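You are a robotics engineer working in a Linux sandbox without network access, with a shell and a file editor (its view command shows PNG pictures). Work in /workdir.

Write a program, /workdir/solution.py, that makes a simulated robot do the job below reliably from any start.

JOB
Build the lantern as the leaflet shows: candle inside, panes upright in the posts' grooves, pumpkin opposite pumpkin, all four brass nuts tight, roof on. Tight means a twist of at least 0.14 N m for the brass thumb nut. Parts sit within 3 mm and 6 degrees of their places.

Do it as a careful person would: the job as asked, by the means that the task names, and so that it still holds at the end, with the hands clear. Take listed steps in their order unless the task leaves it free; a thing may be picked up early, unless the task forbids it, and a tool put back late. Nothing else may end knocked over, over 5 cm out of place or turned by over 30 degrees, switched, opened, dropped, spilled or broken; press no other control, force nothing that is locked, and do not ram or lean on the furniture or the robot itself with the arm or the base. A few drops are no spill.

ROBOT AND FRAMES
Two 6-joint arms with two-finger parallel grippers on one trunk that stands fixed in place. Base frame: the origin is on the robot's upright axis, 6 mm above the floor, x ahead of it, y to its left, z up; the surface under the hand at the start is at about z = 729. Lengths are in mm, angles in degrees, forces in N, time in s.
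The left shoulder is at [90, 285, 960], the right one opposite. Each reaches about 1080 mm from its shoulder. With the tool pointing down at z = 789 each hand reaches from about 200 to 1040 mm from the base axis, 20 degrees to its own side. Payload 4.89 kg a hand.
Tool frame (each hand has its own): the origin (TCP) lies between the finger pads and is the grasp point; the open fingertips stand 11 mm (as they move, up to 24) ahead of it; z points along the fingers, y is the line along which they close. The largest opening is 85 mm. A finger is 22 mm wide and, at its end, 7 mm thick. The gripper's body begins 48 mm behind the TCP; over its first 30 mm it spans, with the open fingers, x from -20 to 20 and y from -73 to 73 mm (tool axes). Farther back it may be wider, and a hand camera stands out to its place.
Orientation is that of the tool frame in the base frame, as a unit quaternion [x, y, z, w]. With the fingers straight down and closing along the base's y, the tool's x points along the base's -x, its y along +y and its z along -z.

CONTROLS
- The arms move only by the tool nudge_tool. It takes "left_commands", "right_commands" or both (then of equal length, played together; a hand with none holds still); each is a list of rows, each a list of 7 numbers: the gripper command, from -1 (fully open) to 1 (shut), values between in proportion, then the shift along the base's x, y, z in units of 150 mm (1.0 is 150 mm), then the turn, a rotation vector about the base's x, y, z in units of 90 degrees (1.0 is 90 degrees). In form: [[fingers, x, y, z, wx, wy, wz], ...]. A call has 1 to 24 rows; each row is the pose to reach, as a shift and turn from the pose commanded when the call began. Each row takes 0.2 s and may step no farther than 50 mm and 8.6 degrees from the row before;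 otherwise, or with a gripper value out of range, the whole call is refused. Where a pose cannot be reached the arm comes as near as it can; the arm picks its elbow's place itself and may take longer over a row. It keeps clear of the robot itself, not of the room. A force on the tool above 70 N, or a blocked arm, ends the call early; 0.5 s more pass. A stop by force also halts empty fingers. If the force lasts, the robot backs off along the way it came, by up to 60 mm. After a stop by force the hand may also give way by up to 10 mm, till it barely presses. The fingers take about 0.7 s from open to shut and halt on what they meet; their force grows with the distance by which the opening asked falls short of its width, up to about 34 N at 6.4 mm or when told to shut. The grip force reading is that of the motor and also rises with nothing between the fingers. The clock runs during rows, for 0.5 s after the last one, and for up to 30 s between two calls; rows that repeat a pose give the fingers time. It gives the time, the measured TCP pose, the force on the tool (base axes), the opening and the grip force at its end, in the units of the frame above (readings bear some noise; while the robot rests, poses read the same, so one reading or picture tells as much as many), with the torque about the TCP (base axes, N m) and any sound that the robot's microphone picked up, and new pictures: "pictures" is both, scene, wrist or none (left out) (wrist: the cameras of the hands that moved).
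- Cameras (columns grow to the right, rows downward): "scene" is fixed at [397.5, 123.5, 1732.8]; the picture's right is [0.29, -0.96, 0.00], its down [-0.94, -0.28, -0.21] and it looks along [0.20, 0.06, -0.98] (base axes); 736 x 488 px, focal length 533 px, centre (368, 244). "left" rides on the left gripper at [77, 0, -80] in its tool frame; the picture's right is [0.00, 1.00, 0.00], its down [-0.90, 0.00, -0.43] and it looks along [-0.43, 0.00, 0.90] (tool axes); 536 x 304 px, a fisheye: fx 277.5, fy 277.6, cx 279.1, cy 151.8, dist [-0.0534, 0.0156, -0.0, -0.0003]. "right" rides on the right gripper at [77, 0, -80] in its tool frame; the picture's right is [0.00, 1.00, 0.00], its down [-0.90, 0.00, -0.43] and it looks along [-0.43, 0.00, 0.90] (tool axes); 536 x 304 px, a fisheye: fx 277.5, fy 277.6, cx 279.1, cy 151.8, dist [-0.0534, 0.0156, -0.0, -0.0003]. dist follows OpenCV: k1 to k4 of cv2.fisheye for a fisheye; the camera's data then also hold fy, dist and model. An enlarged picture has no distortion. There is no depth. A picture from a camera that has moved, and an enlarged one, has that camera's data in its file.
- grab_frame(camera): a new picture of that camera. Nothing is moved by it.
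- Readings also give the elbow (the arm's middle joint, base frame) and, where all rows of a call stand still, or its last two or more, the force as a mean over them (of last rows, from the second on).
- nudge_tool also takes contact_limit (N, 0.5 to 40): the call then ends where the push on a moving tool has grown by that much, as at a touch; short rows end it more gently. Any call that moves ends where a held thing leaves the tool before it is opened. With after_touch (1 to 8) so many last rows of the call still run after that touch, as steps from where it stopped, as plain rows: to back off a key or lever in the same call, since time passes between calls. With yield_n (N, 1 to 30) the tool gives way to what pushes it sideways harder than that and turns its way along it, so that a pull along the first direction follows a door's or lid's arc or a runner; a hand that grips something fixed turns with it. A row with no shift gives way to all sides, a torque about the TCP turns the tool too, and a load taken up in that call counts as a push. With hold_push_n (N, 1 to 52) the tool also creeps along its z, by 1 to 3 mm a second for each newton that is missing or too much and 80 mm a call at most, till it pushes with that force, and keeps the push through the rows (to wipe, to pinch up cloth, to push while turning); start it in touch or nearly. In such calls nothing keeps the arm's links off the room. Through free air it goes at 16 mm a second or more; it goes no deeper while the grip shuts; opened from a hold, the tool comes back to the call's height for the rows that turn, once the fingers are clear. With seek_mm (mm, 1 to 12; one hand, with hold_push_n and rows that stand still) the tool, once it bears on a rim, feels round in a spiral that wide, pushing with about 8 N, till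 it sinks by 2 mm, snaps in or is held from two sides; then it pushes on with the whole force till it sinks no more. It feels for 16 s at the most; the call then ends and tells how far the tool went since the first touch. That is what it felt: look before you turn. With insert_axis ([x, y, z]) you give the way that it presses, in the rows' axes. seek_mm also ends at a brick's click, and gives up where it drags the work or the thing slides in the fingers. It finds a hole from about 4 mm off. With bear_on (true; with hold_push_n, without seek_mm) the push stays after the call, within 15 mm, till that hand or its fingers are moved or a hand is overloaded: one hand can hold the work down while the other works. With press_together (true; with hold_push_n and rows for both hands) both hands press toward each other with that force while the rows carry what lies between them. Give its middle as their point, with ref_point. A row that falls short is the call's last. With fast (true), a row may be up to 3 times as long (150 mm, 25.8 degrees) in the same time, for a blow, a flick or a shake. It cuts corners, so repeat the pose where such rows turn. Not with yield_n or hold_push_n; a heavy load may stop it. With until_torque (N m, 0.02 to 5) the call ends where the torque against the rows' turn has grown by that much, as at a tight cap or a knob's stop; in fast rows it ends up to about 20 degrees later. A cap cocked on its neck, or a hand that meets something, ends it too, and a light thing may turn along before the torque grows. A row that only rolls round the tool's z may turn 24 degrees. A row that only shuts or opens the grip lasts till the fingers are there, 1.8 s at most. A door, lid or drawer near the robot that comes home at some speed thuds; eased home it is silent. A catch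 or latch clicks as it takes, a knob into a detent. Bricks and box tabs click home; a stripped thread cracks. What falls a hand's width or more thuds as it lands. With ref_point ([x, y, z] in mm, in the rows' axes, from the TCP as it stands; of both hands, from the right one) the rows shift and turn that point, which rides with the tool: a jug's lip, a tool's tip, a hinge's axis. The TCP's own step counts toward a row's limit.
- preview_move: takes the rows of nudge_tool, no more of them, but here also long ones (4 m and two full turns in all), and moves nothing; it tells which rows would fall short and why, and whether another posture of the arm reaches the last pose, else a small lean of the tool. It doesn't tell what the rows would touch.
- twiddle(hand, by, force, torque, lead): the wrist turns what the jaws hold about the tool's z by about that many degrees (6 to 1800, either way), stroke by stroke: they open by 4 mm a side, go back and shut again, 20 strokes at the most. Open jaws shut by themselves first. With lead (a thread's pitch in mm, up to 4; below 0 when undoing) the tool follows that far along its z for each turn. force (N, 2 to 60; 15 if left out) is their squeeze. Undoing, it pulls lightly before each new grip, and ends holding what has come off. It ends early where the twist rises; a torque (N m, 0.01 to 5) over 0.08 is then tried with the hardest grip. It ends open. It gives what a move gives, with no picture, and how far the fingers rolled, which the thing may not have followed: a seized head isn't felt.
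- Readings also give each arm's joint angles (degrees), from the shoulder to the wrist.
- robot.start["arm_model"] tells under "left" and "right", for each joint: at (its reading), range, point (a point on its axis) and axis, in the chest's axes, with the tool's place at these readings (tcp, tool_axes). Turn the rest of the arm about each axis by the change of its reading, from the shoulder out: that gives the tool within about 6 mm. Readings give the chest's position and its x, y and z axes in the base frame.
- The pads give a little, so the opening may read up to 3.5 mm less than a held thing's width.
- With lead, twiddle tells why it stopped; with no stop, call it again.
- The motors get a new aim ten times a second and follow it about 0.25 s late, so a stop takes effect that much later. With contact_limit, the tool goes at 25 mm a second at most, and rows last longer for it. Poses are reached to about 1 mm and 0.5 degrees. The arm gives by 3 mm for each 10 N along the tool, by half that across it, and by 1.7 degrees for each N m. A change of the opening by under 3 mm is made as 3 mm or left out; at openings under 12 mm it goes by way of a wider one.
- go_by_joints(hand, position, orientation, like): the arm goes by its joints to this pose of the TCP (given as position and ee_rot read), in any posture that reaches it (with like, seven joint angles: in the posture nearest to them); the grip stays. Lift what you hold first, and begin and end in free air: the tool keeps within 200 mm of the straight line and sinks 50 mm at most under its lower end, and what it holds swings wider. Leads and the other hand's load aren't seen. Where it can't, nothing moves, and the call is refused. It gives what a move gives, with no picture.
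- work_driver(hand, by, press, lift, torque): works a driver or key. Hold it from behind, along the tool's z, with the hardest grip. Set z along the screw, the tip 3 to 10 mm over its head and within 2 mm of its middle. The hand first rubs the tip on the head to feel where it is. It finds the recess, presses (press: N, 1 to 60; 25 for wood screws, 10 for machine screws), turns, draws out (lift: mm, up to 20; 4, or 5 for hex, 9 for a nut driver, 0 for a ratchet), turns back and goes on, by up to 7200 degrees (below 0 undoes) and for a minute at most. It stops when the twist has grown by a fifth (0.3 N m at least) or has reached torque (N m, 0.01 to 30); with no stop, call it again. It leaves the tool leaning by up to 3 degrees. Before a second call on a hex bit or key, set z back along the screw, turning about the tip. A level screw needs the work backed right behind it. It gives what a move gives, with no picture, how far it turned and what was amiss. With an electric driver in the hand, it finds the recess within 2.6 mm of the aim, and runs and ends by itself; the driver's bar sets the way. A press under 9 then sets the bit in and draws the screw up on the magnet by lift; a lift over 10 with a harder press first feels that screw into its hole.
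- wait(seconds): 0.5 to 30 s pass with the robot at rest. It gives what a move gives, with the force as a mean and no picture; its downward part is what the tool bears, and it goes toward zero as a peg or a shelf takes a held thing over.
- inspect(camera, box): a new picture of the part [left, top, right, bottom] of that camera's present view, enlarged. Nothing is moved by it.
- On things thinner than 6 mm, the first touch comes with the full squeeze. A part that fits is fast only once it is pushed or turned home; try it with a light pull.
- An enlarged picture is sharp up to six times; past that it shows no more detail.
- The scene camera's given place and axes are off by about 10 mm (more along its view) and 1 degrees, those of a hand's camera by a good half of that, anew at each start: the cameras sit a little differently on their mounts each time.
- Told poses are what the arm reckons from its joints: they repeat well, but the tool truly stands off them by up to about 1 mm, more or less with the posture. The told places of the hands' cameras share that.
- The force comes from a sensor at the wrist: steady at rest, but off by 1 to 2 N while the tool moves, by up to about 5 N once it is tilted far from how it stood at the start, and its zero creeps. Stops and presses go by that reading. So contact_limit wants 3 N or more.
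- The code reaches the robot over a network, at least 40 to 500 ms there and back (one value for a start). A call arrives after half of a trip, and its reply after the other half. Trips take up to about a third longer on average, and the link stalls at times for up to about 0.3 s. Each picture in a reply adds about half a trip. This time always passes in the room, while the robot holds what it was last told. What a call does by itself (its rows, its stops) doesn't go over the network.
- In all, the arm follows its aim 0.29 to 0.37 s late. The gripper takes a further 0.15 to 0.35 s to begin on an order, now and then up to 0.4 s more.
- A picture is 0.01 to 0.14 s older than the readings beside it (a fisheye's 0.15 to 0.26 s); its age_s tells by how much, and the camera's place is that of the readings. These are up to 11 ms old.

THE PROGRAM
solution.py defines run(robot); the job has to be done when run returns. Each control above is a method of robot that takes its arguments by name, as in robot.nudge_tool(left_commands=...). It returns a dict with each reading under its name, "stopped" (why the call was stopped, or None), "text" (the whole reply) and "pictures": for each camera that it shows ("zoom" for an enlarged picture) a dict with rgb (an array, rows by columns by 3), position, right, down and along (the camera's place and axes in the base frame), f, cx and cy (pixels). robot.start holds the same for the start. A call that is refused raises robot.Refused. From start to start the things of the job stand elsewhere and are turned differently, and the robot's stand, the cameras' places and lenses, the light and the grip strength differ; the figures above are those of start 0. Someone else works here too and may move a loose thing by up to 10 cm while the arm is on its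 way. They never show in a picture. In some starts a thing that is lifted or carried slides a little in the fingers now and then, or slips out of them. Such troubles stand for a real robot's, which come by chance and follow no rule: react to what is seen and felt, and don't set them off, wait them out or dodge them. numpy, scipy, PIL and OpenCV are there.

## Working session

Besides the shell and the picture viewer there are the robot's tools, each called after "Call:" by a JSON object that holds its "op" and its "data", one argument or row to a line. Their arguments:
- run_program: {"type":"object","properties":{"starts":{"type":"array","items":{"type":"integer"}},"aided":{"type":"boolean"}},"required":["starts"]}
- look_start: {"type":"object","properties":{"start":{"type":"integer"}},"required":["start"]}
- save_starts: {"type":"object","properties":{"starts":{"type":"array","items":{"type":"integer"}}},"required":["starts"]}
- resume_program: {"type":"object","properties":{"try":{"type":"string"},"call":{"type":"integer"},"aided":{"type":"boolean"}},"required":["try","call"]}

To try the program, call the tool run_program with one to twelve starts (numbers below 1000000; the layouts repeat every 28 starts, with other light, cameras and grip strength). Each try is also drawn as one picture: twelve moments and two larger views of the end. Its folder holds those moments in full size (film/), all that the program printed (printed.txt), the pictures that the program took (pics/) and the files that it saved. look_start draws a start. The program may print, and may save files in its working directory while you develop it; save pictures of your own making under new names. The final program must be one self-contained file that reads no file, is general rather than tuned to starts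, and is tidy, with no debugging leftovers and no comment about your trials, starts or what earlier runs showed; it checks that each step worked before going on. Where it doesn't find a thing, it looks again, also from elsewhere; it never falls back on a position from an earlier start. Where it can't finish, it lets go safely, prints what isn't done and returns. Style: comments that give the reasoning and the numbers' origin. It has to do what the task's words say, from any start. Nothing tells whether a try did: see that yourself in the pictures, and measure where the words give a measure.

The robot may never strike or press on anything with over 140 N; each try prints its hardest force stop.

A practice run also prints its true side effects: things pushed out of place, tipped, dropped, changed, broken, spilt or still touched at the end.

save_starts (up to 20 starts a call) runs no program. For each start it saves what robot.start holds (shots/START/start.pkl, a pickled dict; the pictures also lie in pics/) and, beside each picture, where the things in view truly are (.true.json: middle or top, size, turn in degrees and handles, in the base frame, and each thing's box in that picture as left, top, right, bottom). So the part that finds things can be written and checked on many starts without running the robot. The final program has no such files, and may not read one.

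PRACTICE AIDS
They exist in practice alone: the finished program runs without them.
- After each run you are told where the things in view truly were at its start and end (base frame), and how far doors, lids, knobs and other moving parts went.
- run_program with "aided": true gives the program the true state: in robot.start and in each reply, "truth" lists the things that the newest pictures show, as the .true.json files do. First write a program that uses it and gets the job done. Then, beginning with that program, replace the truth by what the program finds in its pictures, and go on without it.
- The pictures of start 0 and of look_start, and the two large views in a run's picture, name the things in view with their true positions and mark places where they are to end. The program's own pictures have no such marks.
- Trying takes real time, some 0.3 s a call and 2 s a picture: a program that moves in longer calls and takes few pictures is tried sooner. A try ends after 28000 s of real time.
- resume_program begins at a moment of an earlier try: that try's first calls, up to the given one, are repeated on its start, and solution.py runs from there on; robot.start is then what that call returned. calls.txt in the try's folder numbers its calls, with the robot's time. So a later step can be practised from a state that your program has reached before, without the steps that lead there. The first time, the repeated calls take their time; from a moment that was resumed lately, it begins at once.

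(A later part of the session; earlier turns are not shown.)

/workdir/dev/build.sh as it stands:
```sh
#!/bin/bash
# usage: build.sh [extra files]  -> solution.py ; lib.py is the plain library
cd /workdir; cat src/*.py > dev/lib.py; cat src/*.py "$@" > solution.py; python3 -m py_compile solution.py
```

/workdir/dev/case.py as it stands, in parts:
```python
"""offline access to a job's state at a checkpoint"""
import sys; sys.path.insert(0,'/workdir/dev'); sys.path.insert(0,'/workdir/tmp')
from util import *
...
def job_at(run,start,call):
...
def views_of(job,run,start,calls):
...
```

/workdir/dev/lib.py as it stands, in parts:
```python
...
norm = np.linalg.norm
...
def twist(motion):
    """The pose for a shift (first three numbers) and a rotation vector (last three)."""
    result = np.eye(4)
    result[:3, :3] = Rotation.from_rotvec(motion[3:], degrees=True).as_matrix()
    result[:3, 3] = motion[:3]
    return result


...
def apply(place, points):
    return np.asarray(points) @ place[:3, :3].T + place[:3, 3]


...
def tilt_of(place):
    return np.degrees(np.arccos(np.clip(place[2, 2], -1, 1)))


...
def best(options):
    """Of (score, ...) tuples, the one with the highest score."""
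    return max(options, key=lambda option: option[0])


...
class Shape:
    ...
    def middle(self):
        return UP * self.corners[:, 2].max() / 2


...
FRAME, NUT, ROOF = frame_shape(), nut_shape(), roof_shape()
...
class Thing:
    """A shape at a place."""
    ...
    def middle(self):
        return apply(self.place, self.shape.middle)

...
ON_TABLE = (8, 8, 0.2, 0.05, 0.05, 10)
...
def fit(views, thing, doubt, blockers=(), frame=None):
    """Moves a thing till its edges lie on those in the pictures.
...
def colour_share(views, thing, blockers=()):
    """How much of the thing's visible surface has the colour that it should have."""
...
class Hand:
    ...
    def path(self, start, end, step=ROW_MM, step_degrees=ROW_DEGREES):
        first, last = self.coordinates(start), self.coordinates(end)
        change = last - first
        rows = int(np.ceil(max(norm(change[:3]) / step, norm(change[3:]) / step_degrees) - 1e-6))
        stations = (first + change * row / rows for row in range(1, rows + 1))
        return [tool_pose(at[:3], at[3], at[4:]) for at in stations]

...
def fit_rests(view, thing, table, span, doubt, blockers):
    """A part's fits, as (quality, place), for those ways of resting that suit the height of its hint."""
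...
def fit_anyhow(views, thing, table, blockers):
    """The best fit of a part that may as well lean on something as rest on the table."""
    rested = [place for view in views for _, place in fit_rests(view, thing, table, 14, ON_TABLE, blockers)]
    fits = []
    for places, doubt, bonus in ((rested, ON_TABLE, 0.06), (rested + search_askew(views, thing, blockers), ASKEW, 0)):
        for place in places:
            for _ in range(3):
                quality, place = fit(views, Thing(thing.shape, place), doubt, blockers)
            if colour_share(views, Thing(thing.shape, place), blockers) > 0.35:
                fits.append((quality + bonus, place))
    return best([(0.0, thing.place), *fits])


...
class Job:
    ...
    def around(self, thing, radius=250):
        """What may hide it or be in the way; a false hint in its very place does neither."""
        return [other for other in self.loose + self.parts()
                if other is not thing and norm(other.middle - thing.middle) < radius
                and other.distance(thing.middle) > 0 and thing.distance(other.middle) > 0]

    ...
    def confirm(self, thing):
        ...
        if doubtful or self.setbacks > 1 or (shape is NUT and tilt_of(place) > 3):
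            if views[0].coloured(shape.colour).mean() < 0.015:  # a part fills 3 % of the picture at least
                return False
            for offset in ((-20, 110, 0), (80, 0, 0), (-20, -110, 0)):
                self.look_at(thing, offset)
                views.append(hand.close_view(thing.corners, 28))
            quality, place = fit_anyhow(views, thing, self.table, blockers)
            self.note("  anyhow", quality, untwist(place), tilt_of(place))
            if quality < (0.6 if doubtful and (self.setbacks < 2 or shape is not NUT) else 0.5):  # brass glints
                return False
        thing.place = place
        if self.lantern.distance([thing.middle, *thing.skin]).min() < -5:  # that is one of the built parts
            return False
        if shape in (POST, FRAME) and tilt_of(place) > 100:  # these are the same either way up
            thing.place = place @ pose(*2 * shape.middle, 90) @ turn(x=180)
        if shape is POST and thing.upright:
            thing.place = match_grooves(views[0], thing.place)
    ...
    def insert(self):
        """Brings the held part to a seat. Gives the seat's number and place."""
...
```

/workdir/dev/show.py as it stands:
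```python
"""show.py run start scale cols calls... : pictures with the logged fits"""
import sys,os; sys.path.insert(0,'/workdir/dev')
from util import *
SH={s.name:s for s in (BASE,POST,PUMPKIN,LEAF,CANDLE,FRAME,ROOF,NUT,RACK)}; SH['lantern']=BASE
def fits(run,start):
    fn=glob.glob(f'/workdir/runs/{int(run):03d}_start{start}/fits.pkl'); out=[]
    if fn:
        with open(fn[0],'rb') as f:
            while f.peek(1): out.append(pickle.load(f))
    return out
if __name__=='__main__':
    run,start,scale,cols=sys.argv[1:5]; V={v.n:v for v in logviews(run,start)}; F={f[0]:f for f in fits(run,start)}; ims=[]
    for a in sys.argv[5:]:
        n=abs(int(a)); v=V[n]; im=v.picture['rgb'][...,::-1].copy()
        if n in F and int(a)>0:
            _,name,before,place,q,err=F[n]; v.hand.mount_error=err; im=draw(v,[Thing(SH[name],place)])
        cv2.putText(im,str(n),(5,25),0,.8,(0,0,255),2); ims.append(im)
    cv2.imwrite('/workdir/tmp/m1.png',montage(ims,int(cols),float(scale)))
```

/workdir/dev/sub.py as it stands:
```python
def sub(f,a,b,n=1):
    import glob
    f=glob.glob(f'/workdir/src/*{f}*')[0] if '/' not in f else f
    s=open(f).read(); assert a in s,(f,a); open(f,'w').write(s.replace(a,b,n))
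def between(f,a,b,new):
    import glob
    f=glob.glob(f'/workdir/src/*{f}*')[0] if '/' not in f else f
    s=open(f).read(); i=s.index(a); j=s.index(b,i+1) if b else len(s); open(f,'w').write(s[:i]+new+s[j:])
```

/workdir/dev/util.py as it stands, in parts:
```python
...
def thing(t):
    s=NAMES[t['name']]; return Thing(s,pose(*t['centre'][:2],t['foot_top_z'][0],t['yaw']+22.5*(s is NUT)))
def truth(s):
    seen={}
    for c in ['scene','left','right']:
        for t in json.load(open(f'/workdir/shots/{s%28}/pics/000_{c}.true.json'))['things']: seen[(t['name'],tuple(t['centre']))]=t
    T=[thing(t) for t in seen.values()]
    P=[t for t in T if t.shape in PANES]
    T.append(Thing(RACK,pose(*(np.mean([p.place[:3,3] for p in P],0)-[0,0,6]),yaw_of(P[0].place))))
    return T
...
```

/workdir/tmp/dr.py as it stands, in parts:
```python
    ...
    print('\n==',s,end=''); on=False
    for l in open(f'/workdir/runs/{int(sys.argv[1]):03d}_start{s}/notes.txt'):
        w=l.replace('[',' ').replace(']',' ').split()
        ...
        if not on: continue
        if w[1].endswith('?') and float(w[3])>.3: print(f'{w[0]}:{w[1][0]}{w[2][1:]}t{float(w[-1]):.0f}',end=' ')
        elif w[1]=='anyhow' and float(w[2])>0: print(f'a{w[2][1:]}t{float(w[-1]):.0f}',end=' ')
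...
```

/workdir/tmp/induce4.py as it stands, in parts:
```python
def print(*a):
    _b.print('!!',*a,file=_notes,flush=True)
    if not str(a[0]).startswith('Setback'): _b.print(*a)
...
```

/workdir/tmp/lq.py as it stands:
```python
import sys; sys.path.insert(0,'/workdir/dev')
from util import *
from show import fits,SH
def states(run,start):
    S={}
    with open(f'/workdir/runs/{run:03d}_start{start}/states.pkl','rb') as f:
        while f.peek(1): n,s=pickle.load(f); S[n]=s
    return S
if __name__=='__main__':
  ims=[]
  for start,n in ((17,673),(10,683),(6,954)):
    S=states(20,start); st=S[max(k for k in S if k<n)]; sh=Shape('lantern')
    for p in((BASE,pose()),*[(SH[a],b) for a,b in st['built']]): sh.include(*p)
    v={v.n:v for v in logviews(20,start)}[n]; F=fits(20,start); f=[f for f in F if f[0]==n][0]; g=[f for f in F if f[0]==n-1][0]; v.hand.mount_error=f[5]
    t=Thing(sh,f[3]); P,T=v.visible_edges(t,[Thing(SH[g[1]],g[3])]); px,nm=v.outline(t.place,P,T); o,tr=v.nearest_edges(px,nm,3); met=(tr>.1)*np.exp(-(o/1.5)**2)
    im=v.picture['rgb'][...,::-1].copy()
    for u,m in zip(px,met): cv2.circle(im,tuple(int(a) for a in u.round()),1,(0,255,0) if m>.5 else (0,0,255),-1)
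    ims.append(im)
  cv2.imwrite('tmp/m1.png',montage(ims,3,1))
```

```bash
cd /workdir && cat src/25_fit.py
```

```text
# ---------------------------------------------------------------- measuring

# How far a thing may be from where it is expected: x, y, z, then turns about them.
ON_TABLE = (8, 8, 0.2, 0.05, 0.05, 10)
LEANING = (8, 8, 0.5, 1.5, 1.5, 10)
ASKEW = (5, 5, 5, 8, 8, 8)
# A held part, in the pads' axes: as gripped, once it has slid, once it has been knocked, and its foot.
AS_GRIPPED = (1.5, 0.05, 0.3, 0.3, 1, 0.02)
SLID = (0.05, 3, 0.3, 0.3, 1, 0.02)
KNOCKED = (3, 3, 0.3, 0.3, 1, 5)
FOOT_ASIDE = (0.7, 0.02, 0.3, 0.02, 0.02, 0.02)
MOUNT_DOUBT = (6, 6, 10, 0.6, 0.6, 0.6)  # a hand's camera on its mount


def fit(views, thing, doubt, blockers=(), frame=None):
    """Moves a thing till its edges lie on those in the pictures.

    doubt holds the standard deviations of its place, in the axes of frame (else upright
    axes at its middle). Gives the share of the edges that were met, and the new place.
    """
    sights = [(view, *view.visible_edges(thing, blockers)) for view in views]
    sights = [sight for sight in sights if len(sight[1]) >= 10]
    if not sights:
        return 0.0, thing.place
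    frame = pose(*thing.middle) if frame is None else frame
    in_frame, stiffness, state = inv(frame) @ thing.place, np.power(doubt, -2.0), np.zeros(6)

    def place(at):
        return frame @ twist(at) @ in_frame

    def measure(reach, view, points, tangents):
        pixels, normals = view.outline(place(state), points, tangents)
        nudged = np.array([view.pixels(apply(place(state + 0.01 * step), points)) for step in np.eye(6)])
        return (*view.nearest_edges(pixels, normals, reach), ((nudged - pixels) * normals).sum(axis=2).T / 0.01)

    for reach in (7, 5, 3, 3):  # pixels
        offsets, trust, slopes = map(np.concatenate, zip(*(measure(reach, *sight) for sight in sights)))
        change = np.zeros(6)
        for tolerance in np.geomspace(reach / 2, reach / 6, 6):
            # Neighbouring points share their errors, hence the weight of only a half each.
            weights = 0.5 * trust / (1 + ((offsets - slopes @ change) / tolerance) ** 2)
            change = np.linalg.solve(slopes.T * weights @ slopes + np.diag(stiffness),
                                     slopes.T * weights @ offsets - state * stiffness)
        state += change
    met = (trust > 0.1) * np.exp(-((offsets - slopes @ change) / 1.5) ** 2)
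    return float(met.mean()), place(state)


def search(view, thing, span, turns, blockers=(), frame=None, count=5):
    """Likely places of a thing that may have slid by span along the x and y of frame
    (else of the table) and turned about its z by one of turns. Best first."""
    frame = pose(*thing.middle) if frame is None else frame
    scale = view.scale(thing.middle)
    step = max(4 / scale, span / 16)
    blur = np.ones((int(step * scale) // 2 * 2 + 1,) * 2)  # no edge may fall between two steps
    maps = np.array([cv2.blur(cv2.dilate(layer, blur), (3, 3)) for layer in view.edge_maps])
    maps[:, [0, -1]] = maps[:, :, [0, -1]] = 0
    line = np.arange(-round(span / step), round(span / step) + 1) * step
    shifts = np.array(list(itertools.product(line, line, [0.0])))
    found = []
    for angle in turns:
        place = frame @ turn(z=angle) @ inv(frame) @ thing.place
        points, tangents = view.visible_edges(Thing(thing.shape, place), blockers)
        if len(points) < 10:
            continue
        pixels, normals = view.outline(place, points, tangents)
        direction = np.round(np.arctan2(normals[:, 1], normals[:, 0]) / np.pi * EDGE_DIRECTIONS).astype(int)
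        drift = [view.pixels(apply(place, points) + frame[:3, axis]) - pixels for axis in (0, 1)]
        moved = (pixels + 0.5 + np.tensordot(shifts[:, :2], drift, 1)).astype(int)
        moved = moved.clip(0, np.array(maps.shape[:0:-1]) - 1)
        scores = maps[direction % EDGE_DIRECTIONS, moved[..., 1], moved[..., 0]].mean(axis=1)
        found.append((scores.max(), pose(*frame[:3, :3] @ shifts[scores.argmax()]) @ place))
    places = []
    for _, place in sorted(found, key=lambda entry: -entry[0]):
        if all(abs(apply(place - other, thing.shape.corners)).max() > 2.5 for other in places):
            places.append(place)
    return places[:count]


def search_askew(views, thing, blockers, tries=4):
    """Places near the thing's, in any attitude, where its outline covers its colour in all views."""
    shape, gains = thing.shape, []
    for view in views:
        paint = ndimage.binary_fill_holes(view.coloured(shape.colour))
        alike = view.covered_by(other for other in blockers if other.shape.colour == shape.colour)
        hidden = view.covered_by(other for other in blockers if other.shape is not RACK)
        gain = np.where(paint, 1 - alike, 0.7 * hidden - 1) / view.scale(thing.middle) ** 2
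        gains.append(cv2.GaussianBlur(gain.astype(np.float32), (0, 0), view.scale(thing.middle)))
    faces = np.concatenate([solid.triangles for solid in shape.solids]) - shape.middle
    shares = (np.array([(i, j, 5 - i - j) for i in range(6) for j in range(6 - i)]) + 1 / 3) / 6

    def loss(states):
        turns = Rotation.from_rotvec(states[3:].T, degrees=True).as_matrix()
        placed = np.einsum("nij,fcj->nfci", turns, faces) + (thing.middle + states[:3].T)[:, None, None]
        total = 0.0
        for view, gain in zip(views, gains):
            corners = view.pixels(placed)
            areas = abs(np.linalg.det(corners[:, :, 1:] - corners[:, :, :1]))
            gained = sample(gain, (shares @ corners).reshape(len(placed), -1, 2))
            total -= (areas * gained.reshape(*areas.shape, -1).mean(axis=2)).sum(axis=1)
        return total

    bounds = [(-45, 45)] * 3 + [(-180, 180)] * 3
    results = [optimize.differential_evolution(loss, bounds, maxiter=150, popsize=25, recombination=0.9, seed=seed,
                                               polish=False, updating="deferred", vectorized=True) for seed in range(tries)]
    return [pose(*thing.middle) @ twist(result.x) @ pose(*-shape.middle) for result in results]


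def recognise(view, thing, span, turns, doubt, blockers=(), frame=None):
    """The best fit among the likely places of a thing."""
    places = [thing.place, *search(view, thing, span, turns, blockers, frame)]
    for _ in range(2):  # once more from the best place, where other edges may show
        quality, place = best(fit([view], Thing(thing.shape, place), doubt, blockers, frame) for place in places)
        places = [place]
    return quality, place


def pad_axes(tool):
    """Axes between the pads: x level, y as nearly downward as it can be, z the line of closing."""
    across = np.cross(tool[:3, 1], UP) / norm(tool[:2, 1])
    axes = tool @ pose(z=12)
    axes[:3, :3] = np.c_[across, np.cross(tool[:3, 1], across), tool[:3, 1]]
    return axes


def fit_load(view, shifts, doubt, blockers=()):
    """The best fit of the held part, from each of these shifts between the pads."""
    (part,), pads = view.held, pad_axes(view.tool)
    starts = (Thing(part.shape, pads @ pose(*shift) @ inv(pads) @ part.place) for shift in shifts)
    return best(fit([view], start, doubt, blockers, pads) for start in starts)


def fit_slide(view, blockers=()):
    return fit_load(view, [(0, slide) for slide in np.arange(-3, 28, 1.5)], SLID, blockers)


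def match_grooves(view, place):
    """Turns a post's place so that its grooves lie where its nearer end shows two notches."""
    end = POST_HEIGHT * (apply(inv(place), view.camera[:3, 3])[2] > 0)
    within = [(6.2, 0), (6.2, 1.2), (6.2, -1.2), (7, 1.5), (8.6, 1.5), (7, -1.5), (8.6, -1.5)]
    beside = [(4.1, 0), (4.1, 1.2), (4.1, -1.2), (7, 4.0), (8.6, 4.0), (7, -4.0), (8.6, -4.0)]
    pairs = np.array([at_height(within, end), at_height(beside, end)])
    colours = np.array([sample(view.lab, view.pixels(apply(place @ quarter, pairs))) for quarter in QUARTERS])
    contrast = norm(colours[:, 0] - colours[:, 1], axis=2).mean(axis=1)
    return place @ QUARTERS[np.minimum(contrast, np.roll(contrast, -1)).argmax()]


def match_motif(views, pane):
    """Turns a pane's place so that its picture is the right way up: the pumpkin is broad below
    the pane's middle, the leaf above it. If neither is to be seen, the higher end is the top."""
    view = max(views, key=lambda view: abs(apply(inv(pane.place), view.camera[:3, 3])[1]))
    spots = np.array([[(x, 0, 25.5 if pane.shape is PUMPKIN else 55.0) for x in (-8, -6, 6, 8)]])
    places = [pane.place, pane.place @ pose(z=PANE_HEIGHT) @ turn(y=180)]
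    paint = view.coloured(pane.shape.colour)
    return min(places, key=lambda place: sample(paint, view.pixels(apply(place, spots))).mean() - 0.4 * place[2, 2])


def solve_mount(views, places, thing):
    """The camera's error on its mount and the place of a thing of known tilt, such that the
    places that the views gave for that thing, each by itself, agree."""
    points = thing.shape.corners[::max(1, len(thing.shape.corners) // 16)]
    seen = [view.pixels(apply(place, points)) for view, place in zip(views, places)]

    def moved(change):
        return pose(*thing.middle) @ pose(*change) @ pose(*-thing.middle) @ thing.place

    def misfit(state):
        placed = apply(moved(state[6:]), points)
        offsets = [(view.pixels(placed, view.told @ twist(state[:6])) - pixels) / view.scale(placed[0])
                   for view, pixels in zip(views, seen)]
        return np.r_[np.ravel(offsets) / 0.5, state[:6] / MOUNT_DOUBT]

    state = optimize.least_squares(misfit, np.zeros(10), loss="soft_l1").x
    return twist(state[:6]), moved(state[6:])


def all_turns(shape, period=None):
    """Turns in steps that move the shape's rim by about 1 mm."""
    period = shape.period if period is None else period
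    step = np.clip(np.degrees(1.2 / norm(shape.corners[:, :2], axis=1).max()), 1.5, 5)
    return np.arange(-period / 2, period / 2, step) if period else [0.0]


def colour_share(views, thing, blockers=()):
    """How much of the thing's visible surface has the colour that it should have."""
    points, painted, seen = thing.skin, 0.0, 1
    for view in views:
        pixels = view.pixels(thing.middle + 0.93 * (points - thing.middle))
        shown = view.inside(pixels)
        for blocker in (thing, view.gripper, *blockers):
            shown &= ~blocker.hides(points, view.camera[:3, 3])
        painted += sample(view.coloured(thing.shape.colour), pixels[None])[0, shown].sum()
        seen += shown.sum()
    return painted / seen


class TableMap:
    """What several wide pictures agree on, as maps of the table seen from above."""

    CELL = 4.0

    def __init__(self, views, table):
        self.views, self.table, self.layers = views, table, {}
        eyes = np.array([view.camera[:2, 3] for view in views])
        self.corner = eyes.min(axis=0) - [200, 450]  # as far as the fisheye sees well
        size = ((eyes.max(axis=0) + 450 - self.corner) / self.CELL).astype(int)
        self.grid = self.corner + self.CELL * np.moveaxis(np.indices(size), 0, -1)

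    def agreement(self, images, points):
        """The weighted mean of one image per view, at a table of points."""
        votes, total = 0.0, 0.02
        for view, image in zip(self.views, images):
            pixels = view.pixels(points)
            nearness = (300 / norm(points - view.camera[:3, 3], axis=2)).clip(0, 1) ** 3
            weight = nearness * view.inside(pixels) * sample(view.unblocked, pixels)
            votes, total = votes + weight * sample(image, pixels), total + weight
        return (votes / total).astype(np.float32)

    def layer(self, colour, height):
        if (colour, height) not in self.layers:
            points = np.dstack([self.grid, np.full(self.grid.shape[:2], self.table + height)])
            self.layers[colour, height] = self.agreement([view.coloured(colour) for view in self.views], points)
        return self.layers[colour, height]

    def surplus(self, colour, site, known):
        """Where, in the space over a site, there is most of a colour that the known things
        don't account for: (share, point)."""
        alike = [thing for thing in known if thing.shape.colour == colour]
        images = [view.coloured(colour) * cv2.erode(1 - view.covered_by(alike), np.ones((5, 5))) for view in self.views]
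        points = apply(site.place, np.moveaxis(np.mgrid[-80:81:4, -80:81:4, 20:150:4], 0, -1))
        shares = self.agreement(images, points.reshape(len(points), -1, 3)).reshape(points.shape[:3])
        shares = ndimage.gaussian_filter(shares, 1.2)
        return shares.max(), points.reshape(-1, 3)[shares.argmax()]

    def match(self, thing, colour, height):
        """For each cell, how well that colour fills the thing's section at that height, and only that."""
        half = int(norm(thing.corners[:, :2], axis=1).max() / self.CELL) + 6
        cells = self.CELL * (np.moveaxis(np.indices((2 * half + 1,) * 2), 0, -1) - half)
        within = thing.distance(np.dstack([cells, np.full(cells.shape[:2], height)])) < 0.5
        outside = ndimage.distance_transform_edt(~within) * self.CELL
        around = (outside > 7) & (outside < 18)
        return cv2.filter2D(self.layer(colour, height), -1, within / within.sum() - around / around.sum())

    def candidates(self, shape, rest, sections, yaws):
        """Where the shape, resting that way, explains the (colour, height) sections: (score, place)."""
        scores = [np.mean([self.match(Thing(shape, pose(yaw=yaw) @ rest), *section) for section in sections], axis=0)
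                  for yaw in yaws]
        top, which = np.max(scores, axis=0), np.argmax(scores, axis=0)
        peaks = np.argwhere((top == ndimage.maximum_filter(top, 13)) & (top > 0.15))
        return [(float(top[i, j]), pose(*self.grid[i, j], self.table, yaws[which[i, j]]) @ rest) for i, j in peaks]

    def filled(self):
        """Points over the table where all pictures show something colourful."""
        return np.vstack([at_height(self.grid[self.layer("vivid", height) > 0.85][::3], self.table + height)
                          for height in range(10, 120, 15)])

    def bare_spots(self):
        """Points of the table, 20 mm apart, each with its distance from what is not bare table."""
        room = ndimage.distance_transform_edt(self.layer("grey", 0) > 0.5) * self.CELL
        return zip(self.grid[::5, ::5].reshape(-1, 2), room[::5, ::5].ravel())
```

```bash
cd /workdir && ls -d runs/*/states.pkl | sed 's/runs.//;s/.states.pkl//' | tr '\n' ' '; df -h . | tail -1; cat > tmp/anyq.py <<'EOF'
import sys,glob,re; sys.path.insert(0,'/workdir/dev')
from case import *
rows=[]
for d in sorted(glob.glob('/workdir/runs/0[23][0-9]_start*')):
    run,start=map(int,re.findall(r'(\d+)_start(\d+)',d)[0])
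    if run not in(25,26,27,33,34): continue
    try: L=open(d+'/notes.txt').read().split('\n')
    except: continue
    for i,l in enumerate(L):
        w=l.replace('[',' ').replace(']',' ').split()
        if len(w)>3 and w[1]=='anyhow' and float(w[2])>0.3:
            n=int(w[0]); name=re.findall(r'\d+ (.*)\?',L[i-1])[0]; place=twist(np.array(w[3:9],float))
            try:
                job=job_at(run,start,n); V=views_of(job,run,start,[n-6,n-4,n-2,n])
            except Exception as e: print('skip',run,start,n,e); continue
            th=Thing(SH[name],place); bl=job.around(th)
            qs=[fit([v],th,(0.7,0.7,0.7,0.3,0.3,0.3),bl)[0] for v in V]
            key={'nut':'nut','post':'post','candle':'candle'}.get(name,name)
            T=[t for v in V for t in v.truth if key in t['name']]
            dist=min([norm(apply(job.hand.facing,t['middle'])-th.middle) for t in T],default=-1)
            print(run,start,n,name[:4],w[2],f'{np.mean(qs):.2f}',f't{float(w[-1]):.0f}',f'sh{colour_share(V,th,bl):.2f}',f'd{dist:.0f}',flush=True)
EOF
timeout 570 python3 tmp/anyq.py > tmp/anyq.txt 2>&1; wc -l tmp/anyq.txt; grep -v skip tmp/anyq.txt | sort -k4,4 -k5,5n | awk '{printf "%s/%s %s %s>%s %s %s %s | ", $1,$2,$4,$5,$6,$7,$8,$9; if(NR%3==0)print ""}'
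```

```text
014_start12 015_start0 015_start13 016_start1 016_start2 016_start3 016_start4 020_start10 020_start11 020_start12 020_start14 020_start15 020_start16 020_start17 020_start5 020_start6 020_start7 020_start8 020_start9 022_start18 022_start19 022_start20 022_start21 022_start22 022_start23 022_start24 022_start25 023_start29 023_start37 023_start40 023_start52 024_start56 024_start57 024_start58 024_start59 024_start60 024_start61 024_start62 024_start63 024_start64 024_start65 024_start66 024_start67 025_start68 025_start69 025_start70 025_start71 025_start72 025_start73 026_start74 026_start75 026_start76 026_start77 027_start78 027_start79 027_start81 027_start82 027_start83 027_start84 027_start85 027_start86 027_start87 027_start88 027_start89 033_start108 033_start80 034_start90 034_start91 034_start92 034_start93 036_start91 037_start108 /dev/vda        252G   18G   65G  22% /
5 tmp/anyq.txt
~^^^^^^^^^^/  >    | KeyError:/'middle'  >    | File/"/workdir/tmp/anyq.py", 20, in><module>    | 
Traceback/(most call last):>    | dist=min([norm(apply(job.hand.facing,t['middle'])-th.middle)/for in T],default=-1)>    | 
```

```bash
cd /workdir && python3 - <<'EOF'
import sys; sys.path.insert(0,'/workdir/dev')
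from case import *
job=job_at(25,68,200); 
import re
L=open('/workdir/runs/025_start68/notes.txt').read()
n=int(re.findall(r'(\d+) +anyhow',L)[0]); V=views_of(job,25,68,[n]); print(V[0].truth[:2])
EOF
```

```text
[{'name': 'lantern base', 'centre': [655.0, 220.0, 796.0], 'size': [116.0, 116.0, 124.0], 'yaw': 10.0, 'tilt': 0, 'foot_top_z': [734.0, 859.0]}, {'name': 'grooved post', 'centre': [531.0, 368.0, 779.0], 'size': [20.0, 20.0, 90.0], 'yaw': -113.0, 'tilt': 0, 'foot_top_z': [734.0, 824.0]}]
```

```bash
cd /workdir && sed -i "s/t\['middle'\]/t['centre']/" tmp/anyq.py && timeout 570 python3 tmp/anyq.py > tmp/anyq.txt 2>&1; wc -l tmp/anyq.txt; grep -v skip tmp/anyq.txt | awk '$5<0.7' | sort -k4,4 -k5,5n | awk '{printf "%s/%s %s %s>%s %s %s %s | ", $1,$2,$4,$5,$6,$7,$8,$9; if(NR%3==0)print ""}' | sed 's/0\././g'
```

```text
299 tmp/anyq.txt
25/68 cand .68>.81 t103 sh.85 d8 | 26/76 fram .41>.39 t108 sh.74 d152 | 34/91 fram .62>.75 t119 sh.91 d5 | 
26/77 leaf .32>.40 t1 sh.71 d10 | 25/69 leaf .33>.34 t6 sh.66 d20 | 26/77 leaf .34>.45 t3 sh.44 d15 | 
26/77 leaf .36>.22 t89 sh.41 d47 | 26/74 leaf .37>.56 t89 sh.82 d8 | 26/77 leaf .38>.26 t89 sh.41 d47 | 
26/76 leaf .39>.31 t0 sh.57 d44 | 26/77 leaf .39>.25 t91 sh.47 d48 | 26/77 leaf .39>.26 t88 sh.41 d48 | 
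26/77 leaf .39>.26 t90 sh.41 d46 | 26/74 leaf .40>.43 t1 sh.73 d23 | 26/76 leaf .40>.39 t73 sh.62 d32 | 
26/77 leaf .40>.43 t3 sh.44 d15 | 26/77 leaf .40>.28 t93 sh.43 d48 | 25/72 leaf .42>.40 t125 sh.69 d41 | 
26/77 leaf .42>.42 t99 sh.76 d10 | 26/77 leaf .45>.56 t2 sh.83 d10 | 25/73 leaf .46>.30 t88 sh.60 d30 | 
26/74 leaf .46>.62 t90 sh.81 d6 | 26/77 leaf .48>.53 t2 sh.82 d10 | 25/71 leaf .49>.48 t90 sh.70 d17 | 
26/77 leaf .50>.62 t88 sh.36 d1 | 26/77 leaf .53>.58 t92 sh.86 d2 | 25/71 leaf .54>.44 t88 sh.50 d38 | 
26/77 leaf .54>.65 t94 sh.98 d2 | 25/69 leaf .58>.76 t92 sh.83 d1 | 25/71 leaf .58>.72 t86 sh.97 d2 | 
25/71 leaf .61>.85 t90 sh.81 d1 | 26/77 leaf .63>.77 t90 sh.81 d1 | 26/77 leaf .65>.71 t87 sh.98 d2 | 
26/75 leaf .66>.78 t88 sh.82 d2 | 26/77 leaf .66>.79 t90 sh.81 d1 | 25/69 leaf .67>.78 t89 sh.94 d1 | 
25/70 leaf .69>.89 t90 sh.97 d1 | 26/74 leaf .69>.90 t90 sh.86 d1 | 26/75 leaf .69>.80 t89 sh.98 d3 | 
26/77 leaf .69>.82 t90 sh.84 d1 | 26/77 leaf .69>.81 t90 sh.88 d1 | 25/69 nut .37>.13 t128 sh.45 d26 | 
25/69 nut .37>.21 t88 sh.36 d19 | 25/69 nut .37>.21 t88 sh.38 d19 | 33/108 nut .45>.82 t128 sh.79 d1 | 
33/108 nut .48>.49 t125 sh.58 d2 | 25/68 nut .50>.41 t22 sh.55 d147 | 25/69 nut .53>.15 t121 sh.41 d26 | 
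33/108 nut .53>.83 t128 sh.85 d1 | 27/87 nut .54>.74 t88 sh.72 d1 | 33/108 nut .55>.84 t128 sh.84 d1 | 
33/108 nut .56>.83 t128 sh.79 d2 | 25/69 nut .57>.24 t58 sh.39 d109 | 33/108 nut .58>.63 t128 sh.54 d1 | 
33/108 nut .58>.83 t128 sh.88 d1 | 26/77 nut .59>.86 t0 sh.85 d1 | 33/108 nut .60>.64 t128 sh.57 d1 | 
34/93 nut .60>.64 t90 sh.82 d1 | 25/69 nut .62>.86 t2 sh.79 d1 | 26/75 nut .62>.83 t180 sh.79 d2 | 
26/77 nut .62>.71 t180 sh.66 d2 | 34/92 nut .62>.88 t86 sh.79 d1 | 26/74 nut .65>.82 t180 sh.80 d2 | 
34/91 nut .65>.73 t88 sh.84 d1 | 34/92 nut .65>.88 t85 sh.71 d1 | 25/72 nut .66>.87 t85 sh.85 d1 | 
33/108 nut .66>.85 t128 sh.89 d1 | 34/93 nut .66>.65 t90 sh.82 d0 | 26/74 nut .67>.58 t88 sh.75 d2 | 
26/75 nut .67>.85 t85 sh.88 d3 | 27/85 nut .67>.78 t88 sh.91 d1 | 34/93 nut .67>.66 t90 sh.81 d1 | 
34/93 nut .67>.65 t89 sh.80 d1 | 26/77 nut .68>.73 t180 sh.65 d0 | 34/92 nut .68>.83 t0 sh.75 d1 | 
34/93 nut .68>.90 t0 sh.88 d1 | 25/68 nut .69>.88 t0 sh.52 d0 | 25/70 nut .69>.84 t85 sh.89 d1 | 
25/72 nut .69>.75 t88 sh.87 d1 | 26/77 nut .69>.90 t85 sh.86 d1 | 33/108 nut .69>.64 t128 sh.58 d0 | 
34/92 nut .69>.77 t180 sh.57 d1 | 34/93 nut .69>.85 t0 sh.85 d0 | 34/93 nut .69>.65 t90 sh.78 d1 | 
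34/93 post .33>.17 t12 sh.88 d30 | 34/90 post .34>.26 t174 sh.88 d17 | 34/93 post .34>.34 t133 sh.45 d100 | 
34/93 post .34>.37 t133 sh.54 d101 | 34/93 post .34>.35 t3 sh.35 d73 | 34/90 post .37>.46 t24 sh.85 d67 | 
34/93 post .37>.16 t166 sh.90 d29 | 33/108 post .38>.30 t0 sh.45 d140 | 34/93 post .39>.17 t165 sh.88 d34 | 
34/93 post .40>.18 t153 sh.26 d72 | 34/90 post .41>.40 t161 sh.63 d56 | 34/90 post .43>.46 t159 sh.83 d62 | 
34/92 post .43>.26 t90 sh.39 d468 | 34/92 post .44>.53 t90 sh.39 d468 | 25/73 post .45>.47 t90 sh.67 d12 | 
25/73 post .45>.09 t152 sh.38 d69 | 34/92 post .45>.46 t90 sh.37 d469 | 34/92 post .48>.24 t90 sh.40 d375 | 
34/92 post .48>.53 t90 sh.39 d393 | 34/92 post .49>.26 t90 sh.42 d469 | 34/92 post .50>.65 t107 sh.58 d471 | 
34/93 post .50>.53 t90 sh.58 d17 | 25/70 post .51>.65 t90 sh.61 d9 | 25/70 post .52>.51 t90 sh.45 d21 | 
34/91 post .52>.54 t90 sh.61 d16 | 34/92 post .53>.42 t91 sh.51 d468 | 34/93 post .53>.51 t90 sh.52 d18 | 
25/70 post .55>.46 t90 sh.53 d17 | 34/93 post .55>.54 t90 sh.56 d14 | 34/93 post .56>.55 t90 sh.53 d15 | 
25/71 post .57>.69 t90 sh.78 d10 | 34/93 post .57>.54 t90 sh.59 d16 | 34/93 post .57>.56 t90 sh.55 d13 | 
25/71 post .58>.68 t90 sh.78 d23 | 25/72 post .58>.80 t90 sh.79 d1 | 25/70 post .59>.66 t90 sh.60 d10 | 
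25/70 post .60>.61 t90 sh.62 d10 | 34/93 post .63>.22 t174 sh.22 d68 | 33/108 post .68>.91 t0 sh.90 d1 | 
34/91 post .69>.44 t177 sh.49 d50 | 25/68 pump .31>.18 t0 sh.65 d23 | 26/75 pump .31>.31 t157 sh.57 d27 | 
26/75 pump .32>.32 t119 sh.97 d48 | 25/68 pump .33>.32 t2 sh.41 d34 | 25/68 pump .34>.31 t0 sh.46 d41 | 
26/75 pump .34>.31 t118 sh.47 d22 | 25/68 pump .35>.32 t94 sh.41 d27 | 25/68 pump .35>.33 t0 sh.69 d32 | 
25/68 pump .37>.38 t0 sh.71 d32 | 25/68 pump .37>.31 t0 sh.65 d28 | 25/68 pump .38>.30 t0 sh.63 d29 | 
25/68 pump .40>.35 t0 sh.60 d28 | 25/70 pump .43>.35 t165 sh.70 d65 | 26/77 pump .47>.33 t91 sh.51 d30 | 
25/69 pump .48>.53 t2 sh.93 d12 | 25/71 pump .48>.63 t90 sh.77 d8 | 26/75 pump .58>.52 t91 sh.53 d31 | 
25/70 pump .60>.70 t3 sh.95 d1 | 25/69 pump .68>.90 t178 sh.76 d2 | 26/75 pump .69>.73 t90 sh.75 d2 | 
26/75 pump .69>.71 t90 sh.77 d1 | 26/75 pump .69>.73 t90 sh.75 d2 | 26/77 pump .69>.75 t90 sh.53 d1 | 
26/77 roof .31>.27 t0 sh.41 d358 | 34/91 roof .32>.32 t92 sh.72 d354 | 26/75 roof .36>.37 t90 sh.38 d175 | 
25/69 roof .42>.47 t162 sh.56 d26 | 25/69 roof .54>.64 t127 sh1.00 d1 | 25/69 roof .61>.68 t127 sh.98 d1 | 
25/70 roof .61>.69 t126 sh.99 d1 | 25/70 roof .61>.65 t127 sh.99 d1 | 25/69 roof .64>.73 t126 sh1.00 d1 | 
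```

```bash
cd /workdir && cat > tmp/e.py <<'EOF'
from sub import *
between('35_','        for place in places:\n            for _ in range(3):','    return best([(0.0, thing.place)','''        for guess in (Thing(thing.shape, place) for place in places):
            for _ in range(3):
                _, guess.place = fit(views, guess, doubt, blockers)
            if colour_share(views, guess, blockers) > 0.35:
                quality = np.mean([fit([view], guess, ARM_ERROR, blockers)[0] for view in views])
                fits.append((quality + bonus, guess.place))
''')
sub('25_','''ASKEW = (5, 5, 5, 8, 8, 8)
''','''ASKEW = (5, 5, 5, 8, 8, 8)
ARM_ERROR = (0.7, 0.7, 0.7, 0.3, 0.3, 0.3)  # between pictures from different places
''')
sub('40_','''            if quality < (0.6 if doubtful and (self.setbacks < 2 or shape is not NUT) else 0.5):  # brass glints''','''            if quality < (0.58 if doubtful else 0.5):''')
EOF
PYTHONPATH=dev python3 tmp/e.py && dev/build.sh && cat > tmp/anyq2.py <<'EOF'
import sys,glob,re,time; sys.path.insert(0,'/workdir/dev')
from case import *
k=int(sys.argv[1]); seen=set()
for j,l in enumerate(open('/workdir/tmp/anyq.txt')):
    w=l.split()
    if w[0]=='skip' or w[3] not in('nut','post') or float(w[4])>0.7 or float(w[5])<0.4: continue
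    run,start,n=map(int,w[:3]); name=w[3]
    L=open(f'/workdir/runs/{run:03d}_start{start}/notes.txt').read()
    ww=re.findall(rf'\n{n} +anyhow(.*)',L)[0].replace('[',' ').replace(']',' ').split()
    th=Thing(SH[name],twist(np.array(ww[1:7],float)))
    key=(run,start,*(th.middle//12))
    if key in seen: continue
    seen.add(key)
    if len(seen)%2!=k: continue
    job=job_at(run,start,n); V=views_of(job,run,start,[n-6,n-4,n-2,n]); t0=time.time()
    q,p=fit_anyhow(V,th,job.table,job.around(th)); g=Thing(th.shape,p)
    T=min([t for v in V for t in v.truth if name in t['name']],key=lambda t:norm(apply(job.hand.facing,t['centre'])-g.middle))
    print(run,start,n,name,w[4],w[6],w[8],f'-> {q:.2f} t{tilt_of(p):.0f} d{norm(apply(job.hand.facing,T["centre"])-g.middle):.0f} true t{T["tilt"]} {time.time()-t0:.0f}s',flush=True)
EOF
(timeout 570 python3 tmp/anyq2.py 0 > tmp/a0.txt 2>&1 & timeout 570 python3 tmp/anyq2.py 1 > tmp/a1.txt 2>&1; wait); cat tmp/a0.txt tmp/a1.txt | sort -k4,4 -k1,3n | sed 's/0\././g' | paste - -
```

```text
25 68 2093 nut .50 t22 d147 -> .00 t22 d147 true t0 15s	25 68 2138 nut .69 t0 d0 -> .88 t0 d0 true t0 10s
25 69 2661 nut .62 t2 d1 -> .86 t2 d1 true t2 12s	25 70 1224 nut .69 t85 d1 -> .84 t85 d1 true t85 17s
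25 72 1355 nut .66 t85 d1 -> .87 t85 d1 true t85 19s	26 74 1287 nut .67 t88 d2 -> .67 t86 d1 true t85 20s
26 74 1331 nut .65 t180 d2 -> .88 t180 d2 true t180 20s	26 75 1085 nut .67 t85 d3 -> .85 t85 d3 true t85 21s
26 75 1193 nut .62 t180 d2 -> .90 t180 d2 true t180 17s	26 76 1057 nut .70 t88 d1 -> .89 t86 d1 true t85 21s
26 76 1106 nut .70 t85 d1 -> .91 t85 d1 true t85 22s	26 77 1538 nut .62 t180 d2 -> .77 t180 d2 true t180 22s
26 77 1614 nut .69 t85 d1 -> .90 t85 d1 true t85 20s	27 85 708 nut .67 t88 d1 -> .92 t85 d1 true t85 16s
27 87 588 nut .54 t88 d1 -> .87 t86 d1 true t85 22s	33 108 637 nut .58 t128 d1 -> .83 t128 d1 true t128 20s
33 108 976 nut .69 t128 d0 -> .64 t128 d0 true t128 19s	34 91 885 nut .65 t88 d1 -> .85 t86 d1 true t85 17s
34 92 1305 nut .62 t86 d1 -> .90 t86 d1 true t85 15s	34 92 1486 nut .65 t85 d1 -> .88 t85 d1 true t85 20s
34 92 1669 nut .68 t0 d1 -> .89 t0 d1 true t0 16s	34 92 1722 nut .69 t180 d1 -> .83 t180 d1 true t180 21s
34 92 1746 nut .70 t85 d1 -> .81 t85 d1 true t85 15s	34 93 1613 nut .69 t0 d0 -> .91 t0 d0 true t0 21s
34 93 1684 nut .68 t0 d1 -> .96 t0 d1 true t0 16s	34 93 1823 nut .70 t91 d1 -> .64 t91 d1 true t90 18s
34 93 1851 nut .67 t90 d1 -> .66 t90 d1 true t90 19s	25 70 394 post .51 t90 d9 -> .99 t90 d2 true t90 4s
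25 70 445 post .55 t90 d17 -> .96 t90 d1 true t90 4s	25 70 569 post .52 t90 d21 -> .60 t90 d10 true t90 4s
25 71 481 post .58 t90 d23 -> .73 t90 d20 true t90 4s	25 71 573 post .57 t90 d10 -> 1.00 t90 d2 true t90 3s
25 72 501 post .58 t90 d1 -> .96 t90 d1 true t90 4s	25 73 213 post .45 t90 d12 -> .89 t90 d1 true t90 4s
33 108 195 post .68 t0 d1 -> .97 t0 d1 true t0 3s	33 108 233 post .70 t0 d0 -> .96 t0 d0 true t0 3s
34 90 404 post .41 t161 d56 -> .48 t26 d70 true t0 4s	34 90 551 post .37 t24 d67 -> .44 t23 d84 true t0 4s
34 91 243 post .69 t177 d50 -> .55 t179 d51 true t90 4s	34 91 495 post .52 t90 d16 -> 1.00 t90 d1 true t90 4s
34 92 661 post .48 t90 d393 -> .59 t90 d393 true t90 4s	34 93 543 post .50 t90 d17 -> .99 t90 d1 true t90 5s
34 93 592 post .57 t90 d13 -> .99 t90 d1 true t90 4s	
```

```bash
cd /workdir && cat > tmp/e.py <<'EOF'
from sub import *
sub('35_','''    rested = [place for view in views for _, place in fit_rests(view, thing, table, 14, ON_TABLE, blockers)]
''','''    span = max(14, 0.7 * thing.shape.middle[2])  # the hint for a long part is vague along it
    rested = [place for view in views for _, place in fit_rests(view, thing, table, span, ON_TABLE, blockers)]
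''')
EOF
PYTHONPATH=dev python3 tmp/e.py && dev/build.sh dev/rec.py dev/hooks.py tmp/induce4.py tmp/quick.py tmp/full.py; cat src/20_view.py
```

```text
# ---------------------------------------------------------------- pictures

# Ranges of hue, saturation and brightness, with the grey table taken as white.
COLOURS = {
    "walnut": ((8, 30), (0.15, 0.62), (0.2, 1.0)),
    "pine": ((29, 43), (0.22, 0.68), (0.35, 2.0)),
    "orange": ((10, 30), (0.6, 1.0), (0.3, 2.0)),
    "green": ((62, 102), (0.22, 0.9), (0.15, 1.1)),
    "brass": ((38, 54), (0.5, 1.0), (0.35, 2.0)),
    "cream": ((28, 65), (0.065, 0.28), (0.7, 2.0)),
    "amber": ((25, 52), (0.3, 1.0), (0.3, 2.0)),
    "vivid": ((8, 110), (0.24, 1.0), (0.15, 2.0)),
    "grey": ((0, 360), (0.0, 0.12), (0.55, 1.3)),
    "black": ((0, 360), (0.0, 0.22), (0.05, 0.58)),
}
EDGE_DIRECTIONS = 12


def fisheye_pixels(lens, local):
    """OpenCV's fisheye model, for points in the camera's frame."""
    off_axis = np.maximum(np.hypot(local[..., 0], local[..., 1]), 1e-9)
    angle = np.minimum(np.arctan2(off_axis, local[..., 2]), 1.6)
    bent = angle * (1 + sum(k * angle ** (2 * i + 2) for i, k in enumerate(lens["dist"])))
    return local[..., :2] * (bent / off_axis)[..., None] * [lens["f"], lens["fy"]] + [lens["cx"], lens["cy"]]


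def sample(image, pixels):
    pixels = np.asarray(pixels, np.float32)
    return cv2.remap(image, pixels[..., 0], pixels[..., 1], cv2.INTER_LINEAR, borderMode=cv2.BORDER_REPLICATE)


class View:
    """One picture of a hand's camera, wide or enlarged."""

    def __init__(self, picture, hand):
        self.picture, self.hand = picture, hand
        self.told = hand.told_camera(picture)
        self.opening, self.load, self.grip = round(hand.width), hand.load, hand.grip

    @property
    def camera(self):
        return self.told @ self.hand.mount_error

    @property
    def tool(self):
        return self.told @ inv(self.hand.mount)

    @property
    def gripper(self):
        return Thing(gripper_shape(self.opening), self.tool)

    @property
    def held(self):
        return [Thing(self.load, self.tool @ self.grip)] if self.load else []

    def pixels(self, points, camera=None):
        local = apply(inv(self.camera if camera is None else camera), points)
        if "dist" in self.picture:
            return fisheye_pixels(self.picture, local)
        centre = [self.picture["cx"], self.picture["cy"]]
        return local[..., :2] / np.maximum(local[..., 2:], 1.0) * self.picture["f"] + centre

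    def inside(self, pixels, margin=4):
        rows, columns = self.picture["rgb"].shape[:2]
        return np.all((pixels >= margin) & (pixels < [columns - margin, rows - margin]), axis=-1)

    def scale(self, point):
        """Pixels per mm at that point."""
        return self.picture["f"] / norm(point - self.camera[:3, 3])

    def hsv(self):
        """Colours relative to the table's grey, which takes out the camera's cast and gain."""
        rgb = self.picture["rgb"].astype(np.float32)
        some = rgb[::4, ::4].reshape(-1, 3)
        red, green, blue = some.T
        grey = ((some.min(axis=1) > 90) & (np.ptp(some, axis=1) < 0.27 * some.max(axis=1))
                & (2 * green - red - blue < 0.12 * green))  # not the green table next door
        white = np.median(some[grey], axis=0) if grey.any() else some.mean(axis=0)
        return cv2.cvtColor(cv2.GaussianBlur(rgb / white, (0, 0), 0.8), cv2.COLOR_RGB2HSV)

    def surroundings(self):
        """The usual brightness round each pixel, over about 20 degrees of the view."""
        levels = (100 * self.hsv[..., 2]).clip(0, 255).astype(np.uint8)
        return cv2.medianBlur(levels, min(int(self.picture["f"] / 6), 127) * 2 + 1) / 100

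    def coloured(self, colour):
        if colour == "print":
            return (self.hsv[..., 2] < 0.86 * self.surroundings).astype(np.float32)
        low, high = np.transpose(COLOURS[colour])
        burnt = self.picture["rgb"][..., :1] > 250  # with the red clipped, the hue reads yellower
        mask = np.all((self.hsv >= low) & (self.hsv <= high + burnt * [12, 0, 0]), axis=2)
        if colour == "cream":  # in bright light it loses its hue, but outshines the table round it
            mask |= (self.hsv[..., 1] < 0.2) & (self.hsv[..., 2] > 1.1 * np.maximum(self.surroundings, 1.0))
        return mask.astype(np.float32)

    def covered_by(self, things):
        """1 within the outlines of these things, else 0."""
        mask = np.zeros(self.picture["rgb"].shape[:2], np.float32)
        for thing in things:
            for solid in thing.shape.solids[:7 if thing.shape.name == "hand" else None]:  # the rest is behind the camera
                outline = self.pixels(apply(thing.place, solid.corners)).clip(-2000, 2000)
                cv2.fillConvexPoly(mask, cv2.convexHull(outline.astype(np.int32)), 1.0)
        return mask

    def unblocked(self):
        """1 where the picture shows the room, 0 on the fingers, their load and the black border."""
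        mask = (1 - self.covered_by([self.gripper, *self.held])) * (self.picture["rgb"].max(axis=2) > 6)
        return cv2.erode(mask, np.ones((15, 15)))

    def lab(self):
        lab = cv2.cvtColor(self.picture["rgb"].astype(np.float32) / 255, cv2.COLOR_RGB2Lab)
        return cv2.GaussianBlur(lab, (0, 0), 0.9)

    def grain(self):
        """The slope that noise alone gives; most of any picture is plain surface."""
        return max(0.12, float(np.median(norm(self.lab[::3, 2:] - self.lab[::3, :-2], axis=2))) / 2)

    def edge_maps(self):
        """For each direction, from 0 to 1, how clearly an edge runs across it."""
        down, right = np.gradient(self.lab, axis=(0, 1))
        xx, xy, yy = (cv2.blur((a * b).sum(axis=2), (3, 3))
                      for a, b in ((right, right), (right, down), (down, down)))
        slope = np.sqrt(np.maximum(xx + yy, 1e-9))
        clear = np.maximum(slope - 2 * self.grain, 0)
        clear /= clear + 1.5
        maps = []
        for angle in np.arange(EDGE_DIRECTIONS) * 2 * np.pi / EDGE_DIRECTIONS:
            agreement = ((xx - yy) * np.cos(angle) + 2 * xy * np.sin(angle)) / slope ** 2
            maps.append((clear * np.maximum(agreement, 0) ** 3).astype(np.float32))
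        return maps

    def visible_edges(self, thing, blockers=()):
        """The thing's edge points and tangents (in its own frame) that this picture shows."""
        eye = self.camera[:3, 3]
        points, tangents = thing.shape.edges(apply(inv(thing.place), eye))
        placed = apply(thing.place, points)
        shown = self.inside(self.pixels(placed))
        for blocker in (thing, self.gripper, *blockers):
            shown &= ~blocker.hides(placed, eye)
        return points[shown], tangents[shown]

    def outline(self, place, points, tangents):
        """Pixels of edge points, and the edges' normals there."""
        pixels = self.pixels(apply(place, points))
        along = self.pixels(apply(place, points + 0.1 * tangents)) - pixels
        return pixels, along[:, ::-1] * [-1, 1] / (norm(along, axis=1, keepdims=True) + 1e-9)

    def nearest_edges(self, pixels, normals, reach):
        """Offsets along the normals to the likeliest edge within reach, and trust from 0 to 1."""
        offsets = np.arange(-reach - 2, reach + 3)
        across = pixels[:, None] + offsets[:, None] * normals[:, None]
        along = (normals[:, ::-1] * [-1, 1])[:, None]
        profile = sum(sample(self.lab, across + shift * along) for shift in (-2, 0, 2)) / 3
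        slope = norm(profile[:, 2:] - profile[:, :-2], axis=2) / 2
        before, at, after = slope[:, :-2], slope[:, 1:-1], slope[:, 2:]
        peaks = at * ((at >= before) & (at > after))
        peak = (np.sqrt(peaks) * np.exp(-0.7 * (offsets[2:-2] / reach) ** 2)).argmax(axis=1)
        index = np.arange(len(pixels)), peak
        bend = np.minimum(before[index] - 2 * at[index] + after[index], -1e-6)
        found = peak - reach + np.clip(0.5 * (before[index] - after[index]) / bend, -0.5, 0.5)
        return found, np.clip((peaks[index] - 2 * self.grain) / 1.5, 0, 1)
```

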